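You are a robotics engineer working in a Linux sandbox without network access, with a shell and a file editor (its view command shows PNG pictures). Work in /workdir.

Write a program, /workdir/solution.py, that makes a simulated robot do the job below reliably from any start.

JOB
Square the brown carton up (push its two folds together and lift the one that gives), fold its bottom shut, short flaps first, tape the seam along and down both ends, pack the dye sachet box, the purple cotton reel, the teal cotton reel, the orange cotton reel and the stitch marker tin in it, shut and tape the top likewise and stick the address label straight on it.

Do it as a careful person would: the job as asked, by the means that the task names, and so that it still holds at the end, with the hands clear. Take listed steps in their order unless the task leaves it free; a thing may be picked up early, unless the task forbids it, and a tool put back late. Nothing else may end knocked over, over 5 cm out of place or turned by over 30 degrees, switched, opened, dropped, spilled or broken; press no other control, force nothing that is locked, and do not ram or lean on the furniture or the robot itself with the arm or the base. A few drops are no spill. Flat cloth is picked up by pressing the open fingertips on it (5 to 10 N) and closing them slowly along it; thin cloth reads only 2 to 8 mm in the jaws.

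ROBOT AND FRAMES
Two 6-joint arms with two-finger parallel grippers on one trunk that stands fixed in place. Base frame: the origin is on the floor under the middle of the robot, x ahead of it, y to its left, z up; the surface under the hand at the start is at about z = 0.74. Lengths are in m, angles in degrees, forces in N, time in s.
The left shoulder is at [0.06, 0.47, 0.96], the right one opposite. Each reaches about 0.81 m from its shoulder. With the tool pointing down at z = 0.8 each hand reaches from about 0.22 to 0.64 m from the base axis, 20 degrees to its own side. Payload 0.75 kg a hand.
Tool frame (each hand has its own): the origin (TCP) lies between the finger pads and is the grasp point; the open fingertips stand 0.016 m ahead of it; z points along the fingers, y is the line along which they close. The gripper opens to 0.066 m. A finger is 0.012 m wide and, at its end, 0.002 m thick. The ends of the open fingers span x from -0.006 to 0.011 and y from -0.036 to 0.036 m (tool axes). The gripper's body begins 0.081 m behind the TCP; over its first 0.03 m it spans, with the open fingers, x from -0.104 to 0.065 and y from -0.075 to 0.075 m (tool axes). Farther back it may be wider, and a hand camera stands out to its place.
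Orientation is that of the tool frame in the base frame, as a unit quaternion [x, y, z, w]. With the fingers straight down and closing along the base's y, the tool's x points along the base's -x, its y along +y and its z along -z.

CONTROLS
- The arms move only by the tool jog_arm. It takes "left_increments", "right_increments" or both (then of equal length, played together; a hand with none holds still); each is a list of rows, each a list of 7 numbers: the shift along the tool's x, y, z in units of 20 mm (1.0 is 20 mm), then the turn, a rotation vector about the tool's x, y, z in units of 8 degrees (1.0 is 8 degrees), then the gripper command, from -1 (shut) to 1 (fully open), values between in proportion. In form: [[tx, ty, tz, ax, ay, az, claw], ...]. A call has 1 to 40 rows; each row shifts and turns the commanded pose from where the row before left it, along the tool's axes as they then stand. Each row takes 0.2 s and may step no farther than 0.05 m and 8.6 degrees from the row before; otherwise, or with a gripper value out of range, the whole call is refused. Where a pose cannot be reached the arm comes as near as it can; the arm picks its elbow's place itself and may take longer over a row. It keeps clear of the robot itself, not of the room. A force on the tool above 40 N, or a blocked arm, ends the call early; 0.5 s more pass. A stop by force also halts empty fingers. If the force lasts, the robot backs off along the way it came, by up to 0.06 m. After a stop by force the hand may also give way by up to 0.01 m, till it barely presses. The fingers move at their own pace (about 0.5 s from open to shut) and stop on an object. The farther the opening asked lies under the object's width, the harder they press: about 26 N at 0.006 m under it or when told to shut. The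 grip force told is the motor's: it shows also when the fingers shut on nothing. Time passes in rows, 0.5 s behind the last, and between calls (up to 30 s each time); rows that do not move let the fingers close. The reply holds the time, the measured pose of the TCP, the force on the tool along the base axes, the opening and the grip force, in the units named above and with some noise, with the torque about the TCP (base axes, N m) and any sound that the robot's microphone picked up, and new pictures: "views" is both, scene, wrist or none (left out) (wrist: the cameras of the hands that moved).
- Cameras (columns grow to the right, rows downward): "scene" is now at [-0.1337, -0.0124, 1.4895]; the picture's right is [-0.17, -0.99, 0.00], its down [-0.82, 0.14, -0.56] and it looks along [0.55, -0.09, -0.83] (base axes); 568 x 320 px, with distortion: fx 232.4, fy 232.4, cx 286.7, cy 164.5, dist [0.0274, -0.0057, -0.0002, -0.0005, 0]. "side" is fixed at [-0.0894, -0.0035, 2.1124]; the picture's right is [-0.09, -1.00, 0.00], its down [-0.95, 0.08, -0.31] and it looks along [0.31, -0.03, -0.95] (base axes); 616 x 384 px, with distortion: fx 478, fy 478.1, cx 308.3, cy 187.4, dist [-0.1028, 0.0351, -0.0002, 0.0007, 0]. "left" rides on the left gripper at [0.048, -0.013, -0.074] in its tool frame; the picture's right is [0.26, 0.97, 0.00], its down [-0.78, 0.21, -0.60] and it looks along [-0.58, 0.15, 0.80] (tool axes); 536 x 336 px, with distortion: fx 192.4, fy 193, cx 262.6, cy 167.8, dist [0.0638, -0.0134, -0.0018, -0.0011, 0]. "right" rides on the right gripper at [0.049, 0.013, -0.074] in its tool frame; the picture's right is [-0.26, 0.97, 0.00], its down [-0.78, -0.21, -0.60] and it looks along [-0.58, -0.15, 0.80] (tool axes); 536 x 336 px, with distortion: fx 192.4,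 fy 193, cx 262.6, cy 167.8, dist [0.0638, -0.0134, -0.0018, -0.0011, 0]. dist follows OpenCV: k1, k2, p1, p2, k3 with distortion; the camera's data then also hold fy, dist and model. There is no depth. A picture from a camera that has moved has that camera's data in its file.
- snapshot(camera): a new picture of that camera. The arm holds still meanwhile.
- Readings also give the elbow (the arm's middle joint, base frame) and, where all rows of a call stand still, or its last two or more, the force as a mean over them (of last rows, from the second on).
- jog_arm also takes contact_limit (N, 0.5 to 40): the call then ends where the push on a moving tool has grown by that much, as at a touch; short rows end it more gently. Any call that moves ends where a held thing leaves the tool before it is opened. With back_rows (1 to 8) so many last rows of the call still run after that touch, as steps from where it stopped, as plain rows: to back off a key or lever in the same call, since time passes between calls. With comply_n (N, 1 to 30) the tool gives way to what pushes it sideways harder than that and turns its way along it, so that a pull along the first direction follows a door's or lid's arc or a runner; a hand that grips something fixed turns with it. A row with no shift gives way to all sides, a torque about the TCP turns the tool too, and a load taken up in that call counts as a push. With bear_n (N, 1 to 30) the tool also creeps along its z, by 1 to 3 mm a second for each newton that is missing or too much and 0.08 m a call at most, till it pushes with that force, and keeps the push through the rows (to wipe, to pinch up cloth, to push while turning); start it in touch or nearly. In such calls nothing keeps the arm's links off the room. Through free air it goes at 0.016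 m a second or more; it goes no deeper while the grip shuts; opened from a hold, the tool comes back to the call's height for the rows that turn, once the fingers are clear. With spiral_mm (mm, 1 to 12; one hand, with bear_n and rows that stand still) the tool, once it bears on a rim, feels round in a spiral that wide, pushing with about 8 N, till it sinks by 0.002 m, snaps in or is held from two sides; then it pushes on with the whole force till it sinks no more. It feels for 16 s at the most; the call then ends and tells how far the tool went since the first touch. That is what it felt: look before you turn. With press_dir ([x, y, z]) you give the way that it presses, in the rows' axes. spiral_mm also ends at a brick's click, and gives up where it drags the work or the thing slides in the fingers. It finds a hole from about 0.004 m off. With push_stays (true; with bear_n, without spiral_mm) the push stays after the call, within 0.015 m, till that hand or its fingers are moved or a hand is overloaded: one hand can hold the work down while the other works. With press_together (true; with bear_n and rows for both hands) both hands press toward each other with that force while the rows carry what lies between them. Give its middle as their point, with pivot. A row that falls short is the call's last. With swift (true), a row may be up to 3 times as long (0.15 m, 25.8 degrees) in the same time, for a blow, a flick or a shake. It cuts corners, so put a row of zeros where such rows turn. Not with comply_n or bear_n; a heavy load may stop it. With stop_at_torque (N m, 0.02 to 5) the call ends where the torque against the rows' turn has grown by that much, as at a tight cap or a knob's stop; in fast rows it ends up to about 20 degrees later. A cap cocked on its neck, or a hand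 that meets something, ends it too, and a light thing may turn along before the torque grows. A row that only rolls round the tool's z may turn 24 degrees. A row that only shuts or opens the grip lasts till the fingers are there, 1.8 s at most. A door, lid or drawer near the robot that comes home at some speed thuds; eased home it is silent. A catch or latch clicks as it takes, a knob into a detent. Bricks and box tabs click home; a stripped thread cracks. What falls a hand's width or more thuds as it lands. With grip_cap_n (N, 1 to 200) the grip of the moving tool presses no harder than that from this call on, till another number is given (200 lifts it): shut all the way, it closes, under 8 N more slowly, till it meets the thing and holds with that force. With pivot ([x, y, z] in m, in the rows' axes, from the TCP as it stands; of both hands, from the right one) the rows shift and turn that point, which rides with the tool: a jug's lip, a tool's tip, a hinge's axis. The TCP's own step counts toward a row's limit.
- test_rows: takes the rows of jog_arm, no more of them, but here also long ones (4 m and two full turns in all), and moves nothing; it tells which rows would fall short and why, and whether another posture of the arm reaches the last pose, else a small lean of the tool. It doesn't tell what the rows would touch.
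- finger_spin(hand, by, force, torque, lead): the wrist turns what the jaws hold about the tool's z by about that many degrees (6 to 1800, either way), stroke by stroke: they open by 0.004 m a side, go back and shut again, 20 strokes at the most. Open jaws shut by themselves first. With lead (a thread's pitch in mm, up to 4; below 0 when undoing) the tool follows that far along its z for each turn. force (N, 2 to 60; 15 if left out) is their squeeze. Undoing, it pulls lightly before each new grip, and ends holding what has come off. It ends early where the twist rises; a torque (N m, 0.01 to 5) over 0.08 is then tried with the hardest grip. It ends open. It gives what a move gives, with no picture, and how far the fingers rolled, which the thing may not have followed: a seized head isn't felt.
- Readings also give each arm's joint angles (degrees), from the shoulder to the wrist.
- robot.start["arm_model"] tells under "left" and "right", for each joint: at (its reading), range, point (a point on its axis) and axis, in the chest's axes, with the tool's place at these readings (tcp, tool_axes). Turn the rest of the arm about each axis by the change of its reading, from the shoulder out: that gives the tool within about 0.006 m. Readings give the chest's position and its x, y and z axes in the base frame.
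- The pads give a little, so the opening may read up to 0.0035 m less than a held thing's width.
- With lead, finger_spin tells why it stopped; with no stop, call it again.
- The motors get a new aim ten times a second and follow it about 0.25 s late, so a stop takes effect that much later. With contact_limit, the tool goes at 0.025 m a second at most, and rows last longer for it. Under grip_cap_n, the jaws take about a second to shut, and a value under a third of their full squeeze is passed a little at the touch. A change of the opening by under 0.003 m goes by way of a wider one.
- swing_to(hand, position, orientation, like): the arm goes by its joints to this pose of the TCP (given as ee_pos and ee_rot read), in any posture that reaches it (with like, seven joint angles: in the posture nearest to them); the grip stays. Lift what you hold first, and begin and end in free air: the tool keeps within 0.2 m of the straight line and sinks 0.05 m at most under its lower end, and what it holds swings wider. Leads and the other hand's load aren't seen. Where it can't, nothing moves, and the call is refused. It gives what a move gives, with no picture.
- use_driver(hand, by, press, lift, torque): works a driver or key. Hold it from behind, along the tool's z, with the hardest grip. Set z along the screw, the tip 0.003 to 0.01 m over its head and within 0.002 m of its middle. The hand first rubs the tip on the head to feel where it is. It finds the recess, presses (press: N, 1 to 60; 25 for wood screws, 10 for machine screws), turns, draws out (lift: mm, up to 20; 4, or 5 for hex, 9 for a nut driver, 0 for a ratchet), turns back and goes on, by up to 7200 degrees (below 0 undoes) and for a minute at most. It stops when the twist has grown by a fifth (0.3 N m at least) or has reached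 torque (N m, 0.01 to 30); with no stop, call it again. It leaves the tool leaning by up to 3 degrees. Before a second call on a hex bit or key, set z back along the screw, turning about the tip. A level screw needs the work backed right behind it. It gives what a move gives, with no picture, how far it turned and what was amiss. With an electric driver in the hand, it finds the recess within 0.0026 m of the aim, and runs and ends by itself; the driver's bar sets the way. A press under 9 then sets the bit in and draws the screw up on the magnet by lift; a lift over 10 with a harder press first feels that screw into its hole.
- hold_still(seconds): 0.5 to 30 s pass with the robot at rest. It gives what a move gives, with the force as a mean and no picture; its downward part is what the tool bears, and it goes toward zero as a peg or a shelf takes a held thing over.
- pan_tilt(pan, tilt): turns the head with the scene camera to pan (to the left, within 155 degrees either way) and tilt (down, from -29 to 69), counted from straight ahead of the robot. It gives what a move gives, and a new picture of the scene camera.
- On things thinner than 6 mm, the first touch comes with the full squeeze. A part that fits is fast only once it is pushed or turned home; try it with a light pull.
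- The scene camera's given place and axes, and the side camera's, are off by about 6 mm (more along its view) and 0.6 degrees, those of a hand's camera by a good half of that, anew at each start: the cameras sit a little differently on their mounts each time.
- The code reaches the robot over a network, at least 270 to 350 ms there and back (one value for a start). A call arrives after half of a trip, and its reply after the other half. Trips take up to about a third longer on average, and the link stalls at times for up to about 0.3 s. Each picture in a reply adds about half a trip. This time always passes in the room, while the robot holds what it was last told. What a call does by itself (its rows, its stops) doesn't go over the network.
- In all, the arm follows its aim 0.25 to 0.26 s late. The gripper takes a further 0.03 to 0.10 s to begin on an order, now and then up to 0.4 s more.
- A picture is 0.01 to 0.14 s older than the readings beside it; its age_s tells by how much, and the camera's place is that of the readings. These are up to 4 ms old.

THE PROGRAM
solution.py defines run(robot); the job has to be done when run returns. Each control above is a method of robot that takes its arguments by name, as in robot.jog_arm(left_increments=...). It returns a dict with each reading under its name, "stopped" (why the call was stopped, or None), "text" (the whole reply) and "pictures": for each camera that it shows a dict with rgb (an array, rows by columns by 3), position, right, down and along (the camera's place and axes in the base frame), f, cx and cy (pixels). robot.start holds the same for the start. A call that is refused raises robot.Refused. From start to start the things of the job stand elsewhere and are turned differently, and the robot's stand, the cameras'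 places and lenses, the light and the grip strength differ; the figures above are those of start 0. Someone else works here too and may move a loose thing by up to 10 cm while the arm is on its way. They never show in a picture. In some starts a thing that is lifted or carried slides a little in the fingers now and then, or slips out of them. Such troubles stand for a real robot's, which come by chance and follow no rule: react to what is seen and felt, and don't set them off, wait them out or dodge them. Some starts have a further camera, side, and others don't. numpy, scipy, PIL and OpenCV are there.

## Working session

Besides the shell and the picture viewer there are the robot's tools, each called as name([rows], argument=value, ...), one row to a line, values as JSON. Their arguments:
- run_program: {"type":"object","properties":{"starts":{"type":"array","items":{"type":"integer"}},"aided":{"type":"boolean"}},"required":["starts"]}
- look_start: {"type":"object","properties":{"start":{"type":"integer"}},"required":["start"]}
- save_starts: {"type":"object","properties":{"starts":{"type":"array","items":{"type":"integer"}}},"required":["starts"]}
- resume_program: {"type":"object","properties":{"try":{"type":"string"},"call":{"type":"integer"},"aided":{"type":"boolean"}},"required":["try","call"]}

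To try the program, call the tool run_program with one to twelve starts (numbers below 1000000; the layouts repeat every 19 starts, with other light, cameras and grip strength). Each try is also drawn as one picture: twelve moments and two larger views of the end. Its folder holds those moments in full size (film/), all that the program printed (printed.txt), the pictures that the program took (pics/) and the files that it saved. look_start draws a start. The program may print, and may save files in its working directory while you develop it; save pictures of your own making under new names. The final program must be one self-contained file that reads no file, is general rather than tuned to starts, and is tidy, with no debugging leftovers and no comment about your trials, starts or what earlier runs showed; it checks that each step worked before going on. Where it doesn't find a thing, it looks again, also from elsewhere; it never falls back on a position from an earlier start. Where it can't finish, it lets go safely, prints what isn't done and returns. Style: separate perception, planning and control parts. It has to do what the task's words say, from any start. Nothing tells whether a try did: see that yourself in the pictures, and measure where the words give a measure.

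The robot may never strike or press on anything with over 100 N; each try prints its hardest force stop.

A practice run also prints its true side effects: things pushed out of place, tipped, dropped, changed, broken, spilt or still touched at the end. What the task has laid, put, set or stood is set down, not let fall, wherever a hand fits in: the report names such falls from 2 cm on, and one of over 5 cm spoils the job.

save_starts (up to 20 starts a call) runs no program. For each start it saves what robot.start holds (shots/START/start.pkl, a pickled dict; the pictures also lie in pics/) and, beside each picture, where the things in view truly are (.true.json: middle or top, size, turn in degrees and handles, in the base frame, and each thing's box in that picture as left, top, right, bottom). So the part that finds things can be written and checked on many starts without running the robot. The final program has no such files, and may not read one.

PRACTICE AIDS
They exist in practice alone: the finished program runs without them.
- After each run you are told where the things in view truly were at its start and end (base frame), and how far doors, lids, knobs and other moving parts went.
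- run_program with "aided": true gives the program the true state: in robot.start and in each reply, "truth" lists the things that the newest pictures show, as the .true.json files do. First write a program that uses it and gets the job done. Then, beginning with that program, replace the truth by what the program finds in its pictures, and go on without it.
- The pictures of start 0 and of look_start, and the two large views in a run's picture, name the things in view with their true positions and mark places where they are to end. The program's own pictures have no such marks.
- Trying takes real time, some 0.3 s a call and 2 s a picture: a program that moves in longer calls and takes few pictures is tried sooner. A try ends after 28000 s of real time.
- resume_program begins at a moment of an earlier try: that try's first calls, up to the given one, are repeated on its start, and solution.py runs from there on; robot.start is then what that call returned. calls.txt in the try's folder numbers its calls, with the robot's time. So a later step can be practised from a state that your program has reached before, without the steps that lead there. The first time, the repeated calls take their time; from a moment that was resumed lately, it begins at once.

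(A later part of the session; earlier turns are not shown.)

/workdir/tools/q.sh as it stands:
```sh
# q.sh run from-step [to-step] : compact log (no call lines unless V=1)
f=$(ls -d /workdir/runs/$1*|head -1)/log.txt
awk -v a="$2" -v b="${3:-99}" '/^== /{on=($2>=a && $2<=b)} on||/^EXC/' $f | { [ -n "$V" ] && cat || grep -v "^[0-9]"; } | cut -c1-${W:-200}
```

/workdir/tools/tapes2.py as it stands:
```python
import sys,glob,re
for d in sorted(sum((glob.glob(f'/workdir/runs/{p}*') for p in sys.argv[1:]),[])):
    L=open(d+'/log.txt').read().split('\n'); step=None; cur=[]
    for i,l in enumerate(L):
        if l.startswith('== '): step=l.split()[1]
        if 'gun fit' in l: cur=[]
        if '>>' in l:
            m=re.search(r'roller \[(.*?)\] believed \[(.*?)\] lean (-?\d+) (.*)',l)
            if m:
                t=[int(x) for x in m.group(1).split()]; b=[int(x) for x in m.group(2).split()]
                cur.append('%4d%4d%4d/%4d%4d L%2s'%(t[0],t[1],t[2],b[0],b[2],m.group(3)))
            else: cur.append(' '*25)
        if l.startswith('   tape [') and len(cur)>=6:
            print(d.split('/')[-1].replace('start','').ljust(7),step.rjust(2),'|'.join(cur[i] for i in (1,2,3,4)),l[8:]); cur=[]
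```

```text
truly, at the start (base frame, m): brown carton middle [0.423, -0.14, 0.742], turned -93.0 degrees; dye sachet box middle [0.375, 0.277, 0.755], turned 152.0 degrees; brown carton inside top [0.378, -0.138, 0.818], turned -93.0 degrees; purple cotton reel middle [0.33, 0.113, 0.761], turned -58.0 degrees; teal cotton reel middle [0.291, 0.198, 0.761], turned 88.0 degrees; orange cotton reel middle [0.391, 0.032, 0.761], turned 100.0 degrees; stitch marker tin middle [0.533, 0.047, 0.753], turned 99.0 degrees; address label middle [0.478, 0.156, 0.815], turned -92.0 degrees; brown carton left bottom flap middle [0.34, -0.1, 0.748], turned to 0.0 degrees (shut 90.0, open 0.0); brown carton front bottom flap middle [0.334, -0.135, 0.742], turned to 0.0 degrees (shut 90.0, open 0.0); label feeder middle [0.504, 0.155, 0.777], turned -92.0 degrees; brown carton left wall middle [0.425, -0.105, 0.748], turned to 2.0 degrees (shut 90.0, open 0.0); brown carton back bottom flap middle [0.326, -0.285, 0.751], turned to 0.0 degrees (shut 90.0, open 0.0); brown carton left top flap middle [0.51, -0.11, 0.748], turned to 0.0 degrees (shut 90.0, open 0.0); brown carton front top flap middle [0.512, -0.145, 0.742], turned to 0.0 degrees (shut 90.0, open 0.0); brown carton back wall middle [0.415, -0.29, 0.751], turned to 178.0 degrees (shut 90.0, open 0.0)
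truly, at the end (base frame, m): brown carton middle [0.398, -0.042, 0.792], turned -34.0 degrees; dye sachet box middle [0.315, -0.119, 0.761], turned 51.0 degrees; brown carton inside top [0.355, -0.105, 0.748], turned -34.0 degrees; purple cotton reel middle [0.351, -0.159, 0.767], turned -106.0 degrees; teal cotton reel middle [0.38, -0.11, 0.767], turned 141.0 degrees; orange cotton reel middle [0.363, -0.052, 0.767], turned -139.0 degrees; stitch marker tin middle [0.369, -0.082, 0.801], turned 8.0 degrees; address label middle [0.457, 0.174, 0.831], turned -121.0 degrees; label feeder middle [0.448, 0.19, 0.797], turned -122.0 degrees; brown carton front top flap middle [0.377, -0.074, 0.843], turned to 90.6 degrees (shut 90.0, open 0.0); brown carton left top flap middle [0.297, -0.064, 0.83], turned to 103.5 degrees (shut 90.0, open 0.0); brown carton left wall middle [0.265, -0.045, 0.792], turned to 87.5 degrees (shut 90.0, open 0.0); brown carton front bottom flap middle [0.377, -0.074, 0.742], turned to 90.1 degrees (shut 90.0, open 0.0); brown carton left bottom flap middle [0.298, -0.065, 0.745], turned to 89.7 degrees (shut 90.0, open 0.0); brown carton back top flap middle [0.339, -0.141, 0.843], turned to 90.5 degrees (shut 90.0, open 0.0); brown carton right top flap middle [0.419, -0.15, 0.83], turned to 103.5 degrees (shut 90.0, open 0.0)
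truly, parts that move: brown carton left bottom flap turns from 90 (shut) to 0 (open) degrees: 0 at the start, 0 to 172 on the way, 89.7 at the end; brown carton front bottom flap turns from 90 (shut) to 0 (open) degrees: 0 at the start, -0.6 to 90.7 on the way, 90.1 at the end; brown carton left wall turns from 90 (shut) to 0 (open) degrees: 2 at the start, 2 to 135 on the way, 87.5 at the end; brown carton back bottom flap turns from 90 (shut) to 0 (open) degrees: 0 at the start, -0.4 to 90.7 on the way, 90 at the end; brown carton left top flap turns from 90 (shut) to 0 (open) degrees: 0 at the start, 0 to 172 on the way, 103.5 at the end; brown carton front top flap turns from 90 (shut) to 0 (open) degrees: 0 at the start, -74.9 to 90.7 on the way, 90.6 at the end; brown carton back wall turns from 90 (shut) to 0 (open) degrees: 178 at the start, 45 to 178 on the way, 92.5 at the end; brown carton back top flap turns from 90 (shut) to 0 (open) degrees: 0 at the start, -79.2 to 90.7 on the way, 90.5 at the end
Trying again: the teal cotton reel is not where it was.
Trying again: the teal cotton reel is not where it was.
Trying again: the address label is not where it was.
Trying again: stopped in row 19 (left hand): the force on the tool passed its limit at 40 N (the readings are from after the stop).
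Trying again: the address label is not where it was.
Trying again: stopped in row 23 (left hand): the force on the tool passed its limit at 40 N (the readings are from after the stop).
Trying again: the address label is not where it was.

start 267: the program ran to its end; ended at 1188 s after 518 calls; force stops 0; side effects: none; picture: runs/116_start267/film.png
truly, at the start (base frame, m): brown carton middle [0.309, -0.041, 0.742], turned -99.0 degrees; dye sachet box middle [0.361, 0.315, 0.755], turned 94.0 degrees; brown carton inside top [0.265, -0.034, 0.818], turned -99.0 degrees; purple cotton reel middle [0.277, 0.151, 0.761], turned -111.0 degrees; teal cotton reel middle [0.248, 0.369, 0.761], turned 143.0 degrees; orange cotton reel middle [0.364, 0.137, 0.761], turned 84.0 degrees; stitch marker tin middle [0.268, 0.247, 0.753], turned 105.0 degrees; address label middle [0.476, 0.234, 0.815], turned -94.0 degrees; brown carton left wall middle [0.315, -0.006, 0.748], turned to 2.0 degrees (shut 90.0, open 0.0); brown carton left bottom flap middle [0.231, 0.007, 0.748], turned to 0.0 degrees (shut 90.0, open 0.0); brown carton front bottom flap middle [0.222, -0.028, 0.742], turned to 0.0 degrees (shut 90.0, open 0.0); brown carton left top flap middle [0.399, -0.019, 0.748], turned to 0.0 degrees (shut 90.0, open 0.0); label feeder middle [0.502, 0.232, 0.777], turned -94.0 degrees; brown carton front top flap middle [0.397, -0.055, 0.742], turned to 0.0 degrees (shut 90.0, open 0.0); brown carton back wall middle [0.287, -0.189, 0.751], turned to 178.0 degrees (shut 90.0, open 0.0); brown carton back bottom flap middle [0.199, -0.176, 0.751], turned to 0.0 degrees (shut 90.0, open 0.0)
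truly, at the end (base frame, m): brown carton middle [0.396, -0.039, 0.792], turned -34.0 degrees; dye sachet box middle [0.318, -0.112, 0.761], turned 53.0 degrees; brown carton inside top [0.352, -0.103, 0.748], turned -34.0 degrees; purple cotton reel middle [0.355, -0.15, 0.767], turned 169.0 degrees; teal cotton reel middle [0.383, -0.104, 0.767], turned -35.0 degrees; orange cotton reel middle [0.368, -0.055, 0.766], turned 143.0 degrees; stitch marker tin middle [0.374, -0.079, 0.801], turned -64.0 degrees; address label middle [0.37, -0.078, 0.845], turned -124.0 degrees; red tape gun middle [0.368, -0.38, 0.769], turned 23.0 degrees
truly, parts that move: brown carton left wall turns from 90 (shut) to 0 (open) degrees: 2 at the start, 2 to 135 on the way, 87.5 at the end; brown carton left bottom flap turns from 90 (shut) to 0 (open) degrees: 0 at the start, 0 to 172 on the way, 89.8 at the end; brown carton front bottom flap turns from 90 (shut) to 0 (open) degrees: 0 at the start, 0 to 90.7 on the way, 90.1 at the end; brown carton left top flap turns from 90 (shut) to 0 (open) degrees: 0 at the start, 0 to 172 on the way, 104.9 at the end; brown carton front top flap turns from 90 (shut) to 0 (open) degrees: 0 at the start, -75.7 to 90.7 on the way, 90.7 at the end; brown carton back wall turns from 90 (shut) to 0 (open) degrees: 178 at the start, 45 to 178 on the way, 92.5 at the end; brown carton back bottom flap turns from 90 (shut) to 0 (open) degrees: 0 at the start, 0 to 90.7 on the way, 90 at the end; brown carton back top flap turns from 90 (shut) to 0 (open) degrees: 0 at the start, -76.7 to 90.7 on the way, 90.5 at the end

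start 268: the program ran to its end; ended at 1142 s after 471 calls; force stops 0; side effects: none; picture: runs/116_start268/film.png
truly, at the start (base frame, m): brown carton middle [0.374, -0.109, 0.742], turned -90.0 degrees; dye sachet box middle [0.275, 0.239, 0.755], turned -164.0 degrees; brown carton inside top [0.329, -0.109, 0.818], turned -90.0 degrees; purple cotton reel middle [0.298, 0.109, 0.761], turned 97.0 degrees; teal cotton reel middle [0.398, 0.306, 0.761], turned -82.0 degrees; orange cotton reel middle [0.381, 0.105, 0.761], turned -106.0 degrees; stitch marker tin middle [0.467, 0.058, 0.753], turned 30.0 degrees; address label middle [0.462, 0.18, 0.815], turned -90.0 degrees; brown carton left wall middle [0.374, -0.074, 0.748], turned to 2.0 degrees (shut 90.0, open 0.0); brown carton left bottom flap middle [0.289, -0.074, 0.748], turned to 0.0 degrees (shut 90.0, open 0.0); brown carton front bottom flap middle [0.285, -0.109, 0.742], turned to 0.0 degrees (shut 90.0, open 0.0); brown carton left top flap middle [0.459, -0.073, 0.748], turned to 0.0 degrees (shut 90.0, open 0.0); brown carton front top flap middle [0.463, -0.108, 0.742], turned to 0.0 degrees (shut 90.0, open 0.0); brown carton back wall middle [0.375, -0.259, 0.751], turned to 178.0 degrees (shut 90.0, open 0.0); brown carton back bottom flap middle [0.286, -0.259, 0.751], turned to 0.0 degrees (shut 90.0, open 0.0); brown carton back top flap middle [0.464, -0.258, 0.751], turned to 0.0 degrees (shut 90.0, open 0.0)
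truly, at the end (base frame, m): brown carton middle [0.399, -0.037, 0.792], turned -36.0 degrees; dye sachet box middle [0.315, -0.108, 0.761], turned -127.0 degrees; brown carton inside top [0.354, -0.098, 0.748], turned -36.0 degrees; purple cotton reel middle [0.351, -0.148, 0.767], turned 46.0 degrees; teal cotton reel middle [0.381, -0.103, 0.767], turned -20.0 degrees; orange cotton reel middle [0.369, -0.052, 0.766], turned -124.0 degrees; stitch marker tin middle [0.365, -0.087, 0.801], turned 169.0 degrees; address label middle [0.372, -0.071, 0.845], turned -126.0 degrees; red tape gun middle [0.381, -0.505, 0.769], turned 10.0 degrees
truly, parts that move: brown carton left wall turns from 90 (shut) to 0 (open) degrees: 2 at the start, 2 to 135 on the way, 87.5 at the end; brown carton left bottom flap turns from 90 (shut) to 0 (open) degrees: 0 at the start, 0 to 172 on the way, 89.8 at the end; brown carton front bottom flap turns from 90 (shut) to 0 (open) degrees: 0 at the start, 0 to 90.7 on the way, 90.1 at the end; brown carton left top flap turns from 90 (shut) to 0 (open) degrees: 0 at the start, 0 to 171 on the way, 103.8 at the end; brown carton front top flap turns from 90 (shut) to 0 (open) degrees: 0 at the start, -73.8 to 90.7 on the way, 90.7 at the end; brown carton back wall turns from 90 (shut) to 0 (open) degrees: 178 at the start, 45 to 178 on the way, 92.5 at the end; brown carton back bottom flap turns from 90 (shut) to 0 (open) degrees: 0 at the start, 0 to 90.7 on the way, 90.1 at the end; brown carton back top flap turns from 90 (shut) to 0 (open) degrees: 0 at the start, -77.6 to 90.7 on the way, 90.6 at the end

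start 270: the program ran to its end; ended at 1168 s after 502 calls; force stops 0; side effects: none; picture: runs/116_start270/film.png
truly, at the start (base frame, m): brown carton middle [0.337, -0.215, 0.742], turned -73.0 degrees; dye sachet box middle [0.397, 0.239, 0.755], turned -101.0 degrees; brown carton inside top [0.294, -0.227, 0.818], turned -73.0 degrees; purple cotton reel middle [0.323, -0.002, 0.761], turned -87.0 degrees; teal cotton reel middle [0.276, 0.072, 0.761], turned -81.0 degrees; orange cotton reel middle [0.405, 0.013, 0.761], turned -78.0 degrees; stitch marker tin middle [0.485, 0.241, 0.753], turned 11.0 degrees; address label middle [0.497, 0.077, 0.815], turned -97.0 degrees; brown carton left wall middle [0.327, -0.181, 0.748], turned to 2.0 degrees (shut 90.0, open 0.0); brown carton left top flap middle [0.408, -0.157, 0.748], turned to 0.0 degrees (shut 90.0, open 0.0); brown carton left bottom flap middle [0.245, -0.205, 0.748], turned to 0.0 degrees (shut 90.0, open 0.0); brown carton front top flap middle [0.422, -0.189, 0.742], turned to 0.0 degrees (shut 90.0, open 0.0); brown carton front bottom flap middle [0.251, -0.24, 0.742], turned to 0.0 degrees (shut 90.0, open 0.0); label feeder middle [0.523, 0.073, 0.777], turned -97.0 degrees; brown carton back wall middle [0.379, -0.358, 0.751], turned to 178.0 degrees (shut 90.0, open 0.0); brown carton back top flap middle [0.465, -0.333, 0.751], turned to 0.0 degrees (shut 90.0, open 0.0)
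truly, at the end (base frame, m): brown carton middle [0.401, -0.044, 0.792], turned -34.0 degrees; dye sachet box middle [0.317, -0.121, 0.761], turned -123.0 degrees; brown carton inside top [0.358, -0.107, 0.748], turned -34.0 degrees; purple cotton reel middle [0.352, -0.158, 0.766], turned 178.0 degrees; teal cotton reel middle [0.386, -0.106, 0.767], turned -4.0 degrees; orange cotton reel middle [0.37, -0.055, 0.767], turned 94.0 degrees; address label middle [0.38, -0.081, 0.845], turned -124.0 degrees; red tape gun middle [0.468, -0.612, 0.769], turned 0.0 degrees
truly, parts that move: brown carton left wall turns from 90 (shut) to 0 (open) degrees: 2 at the start, 2 to 135 on the way, 87.5 at the end; brown carton left top flap turns from 90 (shut) to 0 (open) degrees: 0 at the start, 0 to 172 on the way, 104.6 at the end; brown carton left bottom flap turns from 90 (shut) to 0 (open) degrees: 0 at the start, 0 to 172 on the way, 89.8 at the end; brown carton front top flap turns from 90 (shut) to 0 (open) degrees: 0 at the start, -72.7 to 90.7 on the way, 90.7 at the end; brown carton front bottom flap turns from 90 (shut) to 0 (open) degrees: 0 at the start, -1.5 to 90.7 on the way, 90.1 at the end; brown carton back wall turns from 90 (shut) to 0 (open) degrees: 178 at the start, 45 to 178 on the way, 92.5 at the end; brown carton back top flap turns from 90 (shut) to 0 (open) degrees: 0 at the start, -76.3 to 90.7 on the way, 90.5 at the end; brown carton back bottom flap turns from 90 (shut) to 0 (open) degrees: 0 at the start, 0 to 90.7 on the way, 90.1 at the end
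Trying again: the orange cotton reel is not where it was.

start 273: the program ran to its end; ended at 1275 s after 526 calls; force stops 0; side effects: none; picture: runs/116_start273/film.png
truly, at the start (base frame, m): brown carton middle [0.384, -0.147, 0.742], turned -87.0 degrees; dye sachet box middle [0.479, 0.086, 0.755], turned 13.0 degrees; brown carton inside top [0.339, -0.15, 0.818], turned -87.0 degrees; purple cotton reel middle [0.435, 0.207, 0.761], turned 22.0 degrees; teal cotton reel middle [0.33, 0.345, 0.761], turned 56.0 degrees; orange cotton reel middle [0.286, 0.041, 0.761], turned -88.0 degrees; stitch marker tin middle [0.408, 0.306, 0.753], turned 84.0 degrees; address label middle [0.528, 0.201, 0.815], turned -90.0 degrees; brown carton left bottom flap middle [0.297, -0.117, 0.748], turned to 0.0 degrees (shut 90.0, open 0.0); brown carton front bottom flap middle [0.295, -0.152, 0.742], turned to 0.0 degrees (shut 90.0, open 0.0); brown carton left wall middle [0.381, -0.112, 0.748], turned to 2.0 degrees (shut 90.0, open 0.0); label feeder middle [0.554, 0.201, 0.777], turned -90.0 degrees; brown carton left top flap middle [0.466, -0.107, 0.748], turned to 0.0 degrees (shut 90.0, open 0.0); brown carton back bottom flap middle [0.304, -0.302, 0.751], turned to 0.0 degrees (shut 90.0, open 0.0); brown carton front top flap middle [0.472, -0.142, 0.742], turned to 0.0 degrees (shut 90.0, open 0.0); brown carton back wall middle [0.392, -0.297, 0.751], turned to 178.0 degrees (shut 90.0, open 0.0)
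truly, at the end (base frame, m): brown carton middle [0.401, -0.041, 0.792], turned -34.0 degrees; dye sachet box middle [0.32, -0.117, 0.761], turned -121.0 degrees; brown carton inside top [0.358, -0.105, 0.748], turned -34.0 degrees; purple cotton reel middle [0.356, -0.157, 0.767], turned -87.0 degrees; teal cotton reel middle [0.387, -0.107, 0.767], turned 170.0 degrees; orange cotton reel middle [0.369, -0.057, 0.766], turned 60.0 degrees; stitch marker tin middle [0.375, -0.082, 0.801], turned 138.0 degrees; address label middle [0.375, -0.078, 0.845], turned -123.0 degrees; red tape gun middle [0.42, -0.532, 0.769], turned 13.0 degrees
truly, parts that move: brown carton left bottom flap turns from 90 (shut) to 0 (open) degrees: 0 at the start, 0 to 172 on the way, 89.7 at the end; brown carton front bottom flap turns from 90 (shut) to 0 (open) degrees: 0 at the start, -1.5 to 90.7 on the way, 90.1 at the end; brown carton left wall turns from 90 (shut) to 0 (open) degrees: 2 at the start, 2 to 135 on the way, 87.5 at the end; brown carton left top flap turns from 90 (shut) to 0 (open) degrees: 0 at the start, 0 to 172 on the way, 104 at the end; brown carton back bottom flap turns from 90 (shut) to 0 (open) degrees: 0 at the start, 0 to 90.7 on the way, 90.1 at the end; brown carton front top flap turns from 90 (shut) to 0 (open) degrees: 0 at the start, -77.8 to 90.7 on the way, 90.7 at the end; brown carton back wall turns from 90 (shut) to 0 (open) degrees: 178 at the start, 45 to 178 on the way, 92.5 at the end; brown carton back top flap turns from 90 (shut) to 0 (open) degrees: 0 at the start, -79 to 90.7 on the way, 90.5 at the end
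Trying again: the tape does not run along the seam and down both ends.

start 274: the program ran to its end; ended at 400 s after 223 calls; force stops 0; side effects: none; picture: runs/116_start274/film.png
truly, at the start (base frame, m): dye sachet box middle [0.327, 0.301, 0.755], turned 46.0 degrees; brown carton inside top [0.286, -0.037, 0.818], turned -82.0 degrees; purple cotton reel middle [0.389, 0.135, 0.761], turned -165.0 degrees; teal cotton reel middle [0.306, 0.188, 0.761], turned -169.0 degrees; orange cotton reel middle [0.511, 0.022, 0.761], turned -91.0 degrees; stitch marker tin middle [0.431, 0.209, 0.753], turned -177.0 degrees; address label middle [0.579, 0.136, 0.815], turned -98.0 degrees; brown carton back wall middle [0.351, -0.179, 0.751], turned to 178.0 degrees (shut 90.0, open 0.0); brown carton left wall middle [0.326, 0.004, 0.748], turned to 2.0 degrees (shut 90.0, open 0.0); brown carton back bottom flap middle [0.263, -0.191, 0.751], turned to 0.0 degrees (shut 90.0, open 0.0); brown carton back top flap middle [0.439, -0.167, 0.751], turned to 0.0 degrees (shut 90.0, open 0.0); brown carton front bottom flap middle [0.242, -0.043, 0.742], turned to 0.0 degrees (shut 90.0, open 0.0); brown carton front top flap middle [0.418, -0.019, 0.742], turned to 0.0 degrees (shut 90.0, open 0.0); brown carton left bottom flap middle [0.242, -0.007, 0.748], turned to 0.0 degrees (shut 90.0, open 0.0); brown carton left top flap middle [0.41, 0.015, 0.748], turned to 0.0 degrees (shut 90.0, open 0.0); label feeder middle [0.604, 0.132, 0.777], turned -98.0 degrees
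truly, at the end (base frame, m): brown carton middle [0.333, -0.024, 0.742], turned -91.0 degrees; dye sachet box middle [0.327, 0.301, 0.755], turned 46.0 degrees; brown carton inside top [0.289, -0.023, 0.818], turned -91.0 degrees; purple cotton reel middle [0.436, 0.297, 0.761], turned -134.0 degrees; teal cotton reel middle [0.509, 0.252, 0.761], turned -154.0 degrees; orange cotton reel middle [0.511, 0.356, 0.761], turned -121.0 degrees; stitch marker tin middle [0.431, 0.209, 0.753], turned -177.0 degrees; address label middle [0.579, 0.136, 0.815], turned -98.0 degrees; brown carton back wall middle [0.333, -0.05, 0.893], turned to 100.0 degrees (shut 90.0, open 0.0); brown carton right wall middle [0.331, -0.149, 0.817], turned to 80.0 degrees (shut 90.0, open 0.0); brown carton left wall middle [0.335, 0.075, 0.818], turned to 80.0 degrees (shut 90.0, open 0.0); brown carton back top flap middle [0.422, -0.051, 0.893], turned to 0.0 degrees (shut 90.0, open 0.0); brown carton right top flap middle [0.416, -0.15, 0.817], turned to 0.1 degrees (shut 90.0, open 0.0); brown carton left top flap middle [0.42, 0.073, 0.818], turned to 0.0 degrees (shut 90.0, open 0.0); brown carton back bottom flap middle [0.244, -0.048, 0.893], turned to 0.0 degrees (shut 90.0, open 0.0); brown carton left bottom flap middle [0.25, 0.076, 0.818], turned to 0.0 degrees (shut 90.0, open 0.0)
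truly, parts that move: brown carton back wall turns from 90 (shut) to 0 (open) degrees: 178 at the start, 45 to 178 on the way, 100 at the end; brown carton left wall turns from 90 (shut) to 0 (open) degrees: 2 at the start, 2 to 135 on the way, 80 at the end; brown carton back bottom flap turns from 90 (shut) to 0 (open) degrees: 0 at the start, 0 to 0 on the way, 0 at the end; brown carton back top flap turns from 90 (shut) to 0 (open) degrees: 0 at the start, 0 to 0 on the way, 0 at the end; brown carton front bottom flap turns from 90 (shut) to 0 (open) degrees: 0 at the start, 0 to 0.4 on the way, 0.4 at the end; brown carton front top flap turns from 90 (shut) to 0 (open) degrees: 0 at the start, 0 to 0.4 on the way, 0.4 at the end; brown carton left bottom flap turns from 90 (shut) to 0 (open) degrees: 0 at the start, 0 to 0 on the way, 0 at the end; brown carton left top flap turns from 90 (shut) to 0 (open) degrees: 0 at the start, 0 to 0 on the way, 0 at the end
Trying again: the carton is not to be seen as it should be.
Trying again: the carton is not to be seen as it should be.
Trying again: the carton is not to be seen as it should be.
Trying again: the carton is not to be seen as it should be.
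Trying again: the carton is not to be seen as it should be.
```

```bash
cd /workdir; python3 tools/tapes2.py 116; F="lane\|confirm in\|TEXT heard\|before \|None 0\|TRUE\|snap"; V=1 W=220 tools/q.sh 116_start264 5 6 | grep -v "$F" | head -50
```

```text
116_252  4   -5  -3  15/   6  17 L17|-150  -8   8/-142   9 L26|-139   6 -47/-119 -37 L53|-141   9 -50/-112 -38 L32 [1. 1. 1.]
116_252 14   -4  -2  15/   8  19 L17|-154 -12   5/-143   8 L25|-137  -2 -52/-117 -37 L53|-138   0 -53/-107 -38 L33 [1. 1. 1.]
116_256  4   12   2  15/   6  20 L16|-136  -5   5/-144   9 L26|-125  -4 -56/-114 -33 L51|-128  -1 -53/-109 -34 L32 [1. 1. 1.]
116_256 14    8   1  15/   3  17 L16|-140  -6   6/-144   8 L25|-124  -9 -56/-114 -39 L52|-130  -7 -51/-110 -38 L33 [1. 1. 1.]
116_259  4    4   3  14/   7  19 L18|-147  -6   4/-144   8 L26|-133   0 -59/-112 -33 L51|-135  -1 -53/-105 -33 L33 [1. 1. 1.]
116_259 14    6  -4  15/   9  17 L18|-148  -6   4/-143   7 L26|-131 -10 -61/-109 -39 L52|-134 -11 -52/-105 -36 L34 [0.8 1.  1. ]
116_259 14    7  -3  15/  10  17 L18|-146 -13   3/-142   5 L26|-128  -6 -61/-107 -40 L53|-132  -7 -53/-102 -37 L34 [0.8 1.  1. ]
116_259 14    9   0  15/  10  18 L19|-147 -10   1/-142   4 L26|-127  -4 -61/-107 -40 L53|-133  -7 -55/-104 -37 L34 [0.7 1.  1. ]
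116_259 14   12  -3  15/  10  17 L19|-145  -7   2/-143   5 L27|-128  -5 -62/-107 -40 L52|-131  -6 -54/-104 -37 L35 [0.8 1.  1. ]
116_259 14    5  -1  15/   8  17 L18|-146  -3   2/-142   6 L26|-128  -7 -61/-107 -40 L53|-132  -6 -54/-103 -37 L35 [0.67 1.   1.  ]
116_259 14    8   0  15/  11  18 L18|-146  -8   2/-141   6 L26|-128 -11 -60/-106 -37 L53|-133 -10 -53/-102 -36 L34 [0.7 1.  1. ]
116_260  4   -1  -7  15/  -1  14 L15|-145 -11  10/-144   8 L25|-134   2 -58/-117 -43 L52|-134   0 -49/-106 -38 L31 [1. 1. 1.]
116_260 14   -7  -7  14/  -2  15 L14|-148 -10  13/-146  11 L25|-129  -3 -51/-117 -40 L53|-133  -3 -51/-110 -41 L32 [1. 1. 1.]
116_264  4   15  -2  14/  14  19 L18|-140  -4   3/-143   6 L26|-131   8 -57/-119 -40 L52|-123  -6 -54/-103 -39 L34 [1. 1. 1.]
116_265  4   17   4  15/  14  19 L18|-140  -5   2/-141   5 L25|-131  -5 -59/-115 -39 L50|-136  -5 -54/-111 -38 L31 [1. 1. 1.]
116_265 14   10   1  15/  10  16 L16|-144  -8   5/-143   5 L25|-129 -10 -60/-113 -45 L52|-133  -3 -51/-110 -39 L33 [1. 1. 1.]
116_266  4   11   5  15/   2  16 L16|-134   2  10/-142  10 L26|-126  11 -55/-117 -39 L51|-126   4 -49/-107 -36 L31 [1. 1. 1.]
116_266 14    8  -3  15/   1  15 L15|-133  -2  11/-142  10 L26|-125   1 -57/-115 -42 L51|-126   2 -51/-110 -40 L32 [1. 1. 1.]
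116_267  4    3   3  14/   8  19 L18|-147  -5   2/-144   8 L26|-135  -7 -61/-114 -36 L51|-137  -4 -54/-108 -35 L34 [1. 1. 1.]
116_267 14    0  -1  15/   5  20 L17|-146  -5   2/-143   8 L27|-132  -9 -60/-112 -36 L51|-139  -4 -57/-111 -37 L33 [1. 1. 1.]
116_268  4   22   2  14/  11  20 L19|-135  -1   0/-143   6 L26|-122  -2 -59/-114 -36 L51|-125   1 -55/-110 -37 L33 [1. 1. 1.]
116_268 14   15  -1  15/   7  15 L18|-139  -4   5/-143   6 L26|-123  -6 -65/-109 -44 L52|-126  -4 -53/-106 -38 L33 [1. 1. 1.]
116_270  4   10  -5  15/   4  17 L16|-134  -8  10/-142   9 L26|-124   3 -49/-120 -40 L54|-127   3 -51/-110 -39 L32 [1. 1. 1.]
116_270 14    6 -13  15/   1  18 L16|-136 -11   7/-142   8 L26|-125  -9 -53/-119 -40 L53|-127  -7 -51/-113 -40 L33 [1. 1. 1.]
116_273  4   25   9  14/  12  24 L20|-138   0  -2/-145   8 L26|-128  18 -54/-123 -30 L51|-133  20 -56/-121 -35 L33 [0.47 0.79 1.  ]
116_273  4    7   2  15/   3  17 L17|-141  -3   5/-144   8 L26|-124   6 -53/-118 -39 L54|-126  -1 -53/-106 -38 L33 [1. 1. 1.]
116_273 14    6   0  15/   2  19 L16|-142  -3   5/-145   9 L26|-125  -5 -54/-118 -37 L53|-127   0 -52/-109 -36 L34 [1. 1. 1.]
== 5 turn the carton upright (call 209)
211 t500 approach:2220 jog_ | l [ 0.243 -0.01   0.915] e[-2  1 -1] r0.4 o0.0360 | r [ 0.489 -0.183  0.914] e[ 1 -3 -2] r0.3 o0.0357
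212 t502 approach:2221 jog_ | l [ 0.249 -0.015  0.868] e[-2  1  2] r0.3 o0.0360 | r [ 0.487 -0.179  0.865] e[ 1 -3 -2] r0.3 o0.0357
213 t503 approach:2222 jog_ | l [ 0.251 -0.016  0.866] e[ 0 -1  0] r0.3 o0.0360 | r [ 0.486 -0.173  0.867] e[1 2 0] r0.2 o0.0357
215 t507 turn_over:2535 jog_ | l [ 0.261 -0.026  0.888] e[ 0 -3  2] r1.0 F[-7  3 -7] T0.56 o0.0363 | r [ 0.474 -0.163  0.888] e[-1  5  2] r0.4 F[10 -3 -6] T0.50 o0.0360
216 t516 turn_over:2540 jog_ | l [0.343 0.129 0.978] e[ 3  3 -2] r145.1 F[-1 13  3] T0.28 o0.0360 | r [ 0.35  -0.13   0.979] e[10 -4 -1] r144.8 F[  4 -13  -1] T0.34 o0.0357
217 t523 turn_over:2540 jog_ | l [0.349 0.132 0.978] e[ 9  6 -2] r1.9 F[ 4 12 -1] T0.05 o0.0363 | r [ 0.341 -0.128  0.976] e[ 1 -1 -4] r0.3 F[ -1 -14   0] T0.38 o0.0357
      slack 2.7 -3.7
218 t526 turn_over:2544 jog_ | l [0.332 0.137 0.827] e[12 10 -4] r2.1 F[ 2 17  4] T0.33 o0.0363 | r [ 0.324 -0.126  0.831] e[4 0 0] r1.4 F[  1 -16   4] T0.58 o0.0357
219 t532 turn_over:2545 jog_ | l [0.322 0.172 0.875] e[2 1 0] r0.4 o0.0360 | r [ 0.323 -0.168  0.878] e[3 3 2] r0.8 o0.0357
220 t533 look_at:2361 jog_ | l [0.321 0.173 0.875] e[ 1  1 -1] r0.4 | r [ 0.322 -0.168  0.878] e[2 3 2] r0.8
   carton [0.3268 0.0058 0.792 ] -90.4 92.6 [ 2.  1.  1. -1.]
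== 6 open the top wide (call 224)
   pick purple cotton reel 24 0 3.3 left
227 t549 pick:2409 jog_ | l [0.349 0.232 0.879] e[-1  2  0] r0.5
    purple cotton reel ([0.367, 0.184], 0) 0.91
229 t552 pick:2417 jog_ | l [0.358 0.207 0.82 ] e[-3 -1  0] r0.3
230 t553 pick:2418 jog_ | l [0.362 0.208 0.82 ] e[1 0 0] r0.4
    purple cotton reel ([0.367, 0.183], 0) 0.89
232 t555 pick:2420 jog_ | l [0.362 0.208 0.82 ] e[2 0 0] r0.4
233 t557 pick:2421 jog_ | l [0.366 0.191 0.779] e[1 1 0] r0.5
234 t559 take:2374 jog_ | l [0.367 0.189 0.779] e[2 0 0] r0.5 o0.0474
235 t561 take:2380 jog_ | l [0.367 0.19  0.839] e[1 0 0] r0.6 o0.0474
237 t568 set_down:2386 jog_ | l [0.487 0.016 0.791] e[-3  0  1] r0.5 o0.0474
238 t569 set_down:2388 jog_ | l [0.485 0.017 0.778] e[-5  0 -1] r0.5 o0.0474
239 t571 set_down:2391 jog_ | l [0.485 0.017 0.777] e[-5  0 -1] r0.5
240 t574 put_back:2398 jog_ | l [0.49  0.062 0.882] e[0 1 3] r0.6
    purple cotton reel ([0.486, 0.01], 0) 0.95
242 t582 travel:2215 jog_ | l [0.386 0.007 1.049] e[123  -5  75] r72.9 | r [0.358 0.018 0.966] e[-32  19  -8] r2.1
    TEXT stopped in row 35 (left hand): the arm was blocked (hand on the other arm); the commanded pose is now the measured one
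243 REFUSED swing_to it found no way there; nothing moved
244 REFUSED swing_to it found no way there; nothing moved
PRINT Trying again: stopped in row 35 (left hand): the arm was blocked (hand on the other arm).
   @ spread_long_flaps:2597 bend_long_flaps:2583 approach:2219
245 t584 let_go:2233 jog_ | r [0.359 0.017 0.97 ] e[1 0 4] r0.4
246 t587 let_go:2237 jog_ | r [0.358 0.012 1.007] e[ -1   2 -50] r3.6
    TEXT stopped in row 7 (right hand): the force on the tool passed its limit at 40 N (the readings are from after the stop) (hand on the other arm); the commanded pose is now the measured one
247 REFUSED swing_to it found no way there; nothing moved
248 t588 let_go:2237 swin | r [0.358 0.011 1.007] e[0 0 0] r0.1
249 t590 let_go:2237 jog_ | r [ 0.343 -0.002  1.051] e[ -2   2 -25] r3.4
    TEXT stopped in row 5 (right hand): the force on the tool passed its limit at 40 N (the readings are from after the stop) (hand on the other arm); the commanded pose is now the measured one
250 t591 let_go:2237 swin | l [ 0.375 -0.007  1.126] e[0 0 0] r0.1
251 t592 let_go:2237 swin | r [ 0.344 -0.002  1.051] e[1 0 0] r0.1
252 t594 travel:2215 jog_ | l [0.359 0.017 1.126] e[  59 -563   66] r99.9
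    TEXT stopped in row 5 (left hand): the force on the tool passed its limit at 40 N (the readings are from after the stop) (hand on the other arm); the commanded pose is now the measured one
254 REFUSED swing_to it found no way there; nothing moved
PRINT Trying again: stopped in row 5 (left hand): the force on the tool passed its limit at 40 N (the readings are from after the stop) (hand on the other arm).
   @ let_go:2242 travel:2215 travel:2059
255 t598 travel:2215 jog_ | l [0.346 0.046 1.125] e[  46 -534   65] r90.8
    TEXT stopped in row 5 (left hand): the force on the tool passed its limit at 40 N (the readings are from after the stop) (hand on the other arm); the commanded pose is now the measured one
```

```bash
cd /workdir; V=1 W=200 tools/q.sh 116_start274 1 1 | grep -v "TEXT heard\|None 0\|snap" | tail -62 | head -44
```

```text
141 t282 look_at:2361 jog_ | l [0.302 0.581 1.058] e[ 2  1 -2] r0.2 | r [ 0.302 -0.58   1.058] e[ 2  0 -2] r0.3
      confirm in 0.929 around 0.12 158 0.98
      confirm in 0.929 around 0.11 149 0.96
      confirm in 0.870 around 0.26 74 0.73
      confirm in 0.783 around 0.46 43 0.84
      confirm in 0.789 around 0.57 44 1.00
      confirm in 0.929 around 0.12 158 0.98
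      confirm in 0.928 around 0.11 150 0.96
      confirm in 0.903 around 0.49 35 0.71
      confirm in 0.889 around 0.51 31 0.62
      confirm in 0.862 around 0.58 27 0.66
146 t291 look_at:2361 jog_ | l [0.294 0.101 0.971] e[ 0 -2  1] r0.4 | r [ 0.295 -0.182  0.97 ] e[1 0 0] r0.4
      confirm in 0.990 around 0.09 180 0.99
   carton [ 0.3362 -0.035   0.8171] -90.8 80.9 [0. 0. 0. 0.]
151 t298 look_at:2361 jog_ | l [0.354 0.103 0.971] e[2 1 2] r0.4 | r [ 0.353 -0.183  0.969] e[ 2 -1 -1] r0.5
      confirm in 0.922 around 0.11 156 0.99
      confirm in 0.922 around 0.11 156 0.99
156 t302 look_at:2361 jog_ | l [0.294 0.108 0.973] e[2 0 4] r0.6 | r [ 0.29 -0.18  0.97] e[ 0 -2  0] r0.4
      confirm in 0.902 around 0.05 179 0.97
      confirm in 0.902 around 0.05 179 0.97
PRINT Trying again: the carton is not to be seen as it should be.
   @ erect:2550 square:2517 draw_in:2507
163 t315 look_at:2361 jog_ | l [0.301 0.581 1.059] e[ 1  1 -1] r0.1 | r [ 0.299 -0.581  1.057] e[-1 -1 -3] r0.3
      confirm in 0.978 around 0.12 160 0.97
   carton [ 0.3365 -0.0351  0.8171] -90.8 81.1 [0. 0. 0. 0.]
168 t324 look_at:2361 jog_ | l [0.292 0.105 0.971] e[ 1 -3  2] r0.5 | r [ 0.291 -0.177  0.971] e[0 1 1] r0.2
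      confirm in 0.915 around 0.13 151 0.97
      confirm in 0.915 around 0.13 151 0.97
173 t328 look_at:2361 jog_ | l [0.292 0.105 0.972] e[ 1 -3  2] r0.5 | r [ 0.291 -0.176  0.97 ] e[0 1 0] r0.2
      confirm in 0.938 around 0.06 171 0.98
      confirm in 0.938 around 0.06 171 0.98
PRINT Trying again: the carton is not to be seen as it should be.
   @ erect:2550 square:2517 draw_in:2507
180 t340 look_at:2361 jog_ | l [0.3   0.581 1.062] e[0 1 2] r0.1 | r [ 0.299 -0.58   1.06 ] e[-1  0  0] r0.2
      confirm in 0.759 around 0.12 162 0.98
      confirm in 0.759 around 0.12 162 0.98
185 t347 look_at:2361 jog_ | l [0.291 0.106 0.972] e[ 0 -2  3] r0.3 | r [ 0.291 -0.175  0.968] e[ 0  3 -2] r0.1
      confirm in 0.989 around 0.05 177 0.97
   carton [ 0.3359 -0.0349  0.817 ] -90.7 80.9 [0. 0. 0. 0.]
190 t354 look_at:2361 jog_ | l [0.351 0.108 0.97 ] e[3 0 1] r0.3 | r [ 0.348 -0.176  0.968] e[ 1  1 -1] r0.6
      confirm in 0.921 around 0.10 153 0.97
      confirm in 0.921 around 0.10 153 0.97
195 t358 look_at:2361 jog_ | l [0.292 0.109 0.972] e[0 0 3] r0.7 | r [ 0.29  -0.176  0.97 ] e[ 0  1 -1] r0.2
      confirm in 0.750 around 0.05 201 0.97
```

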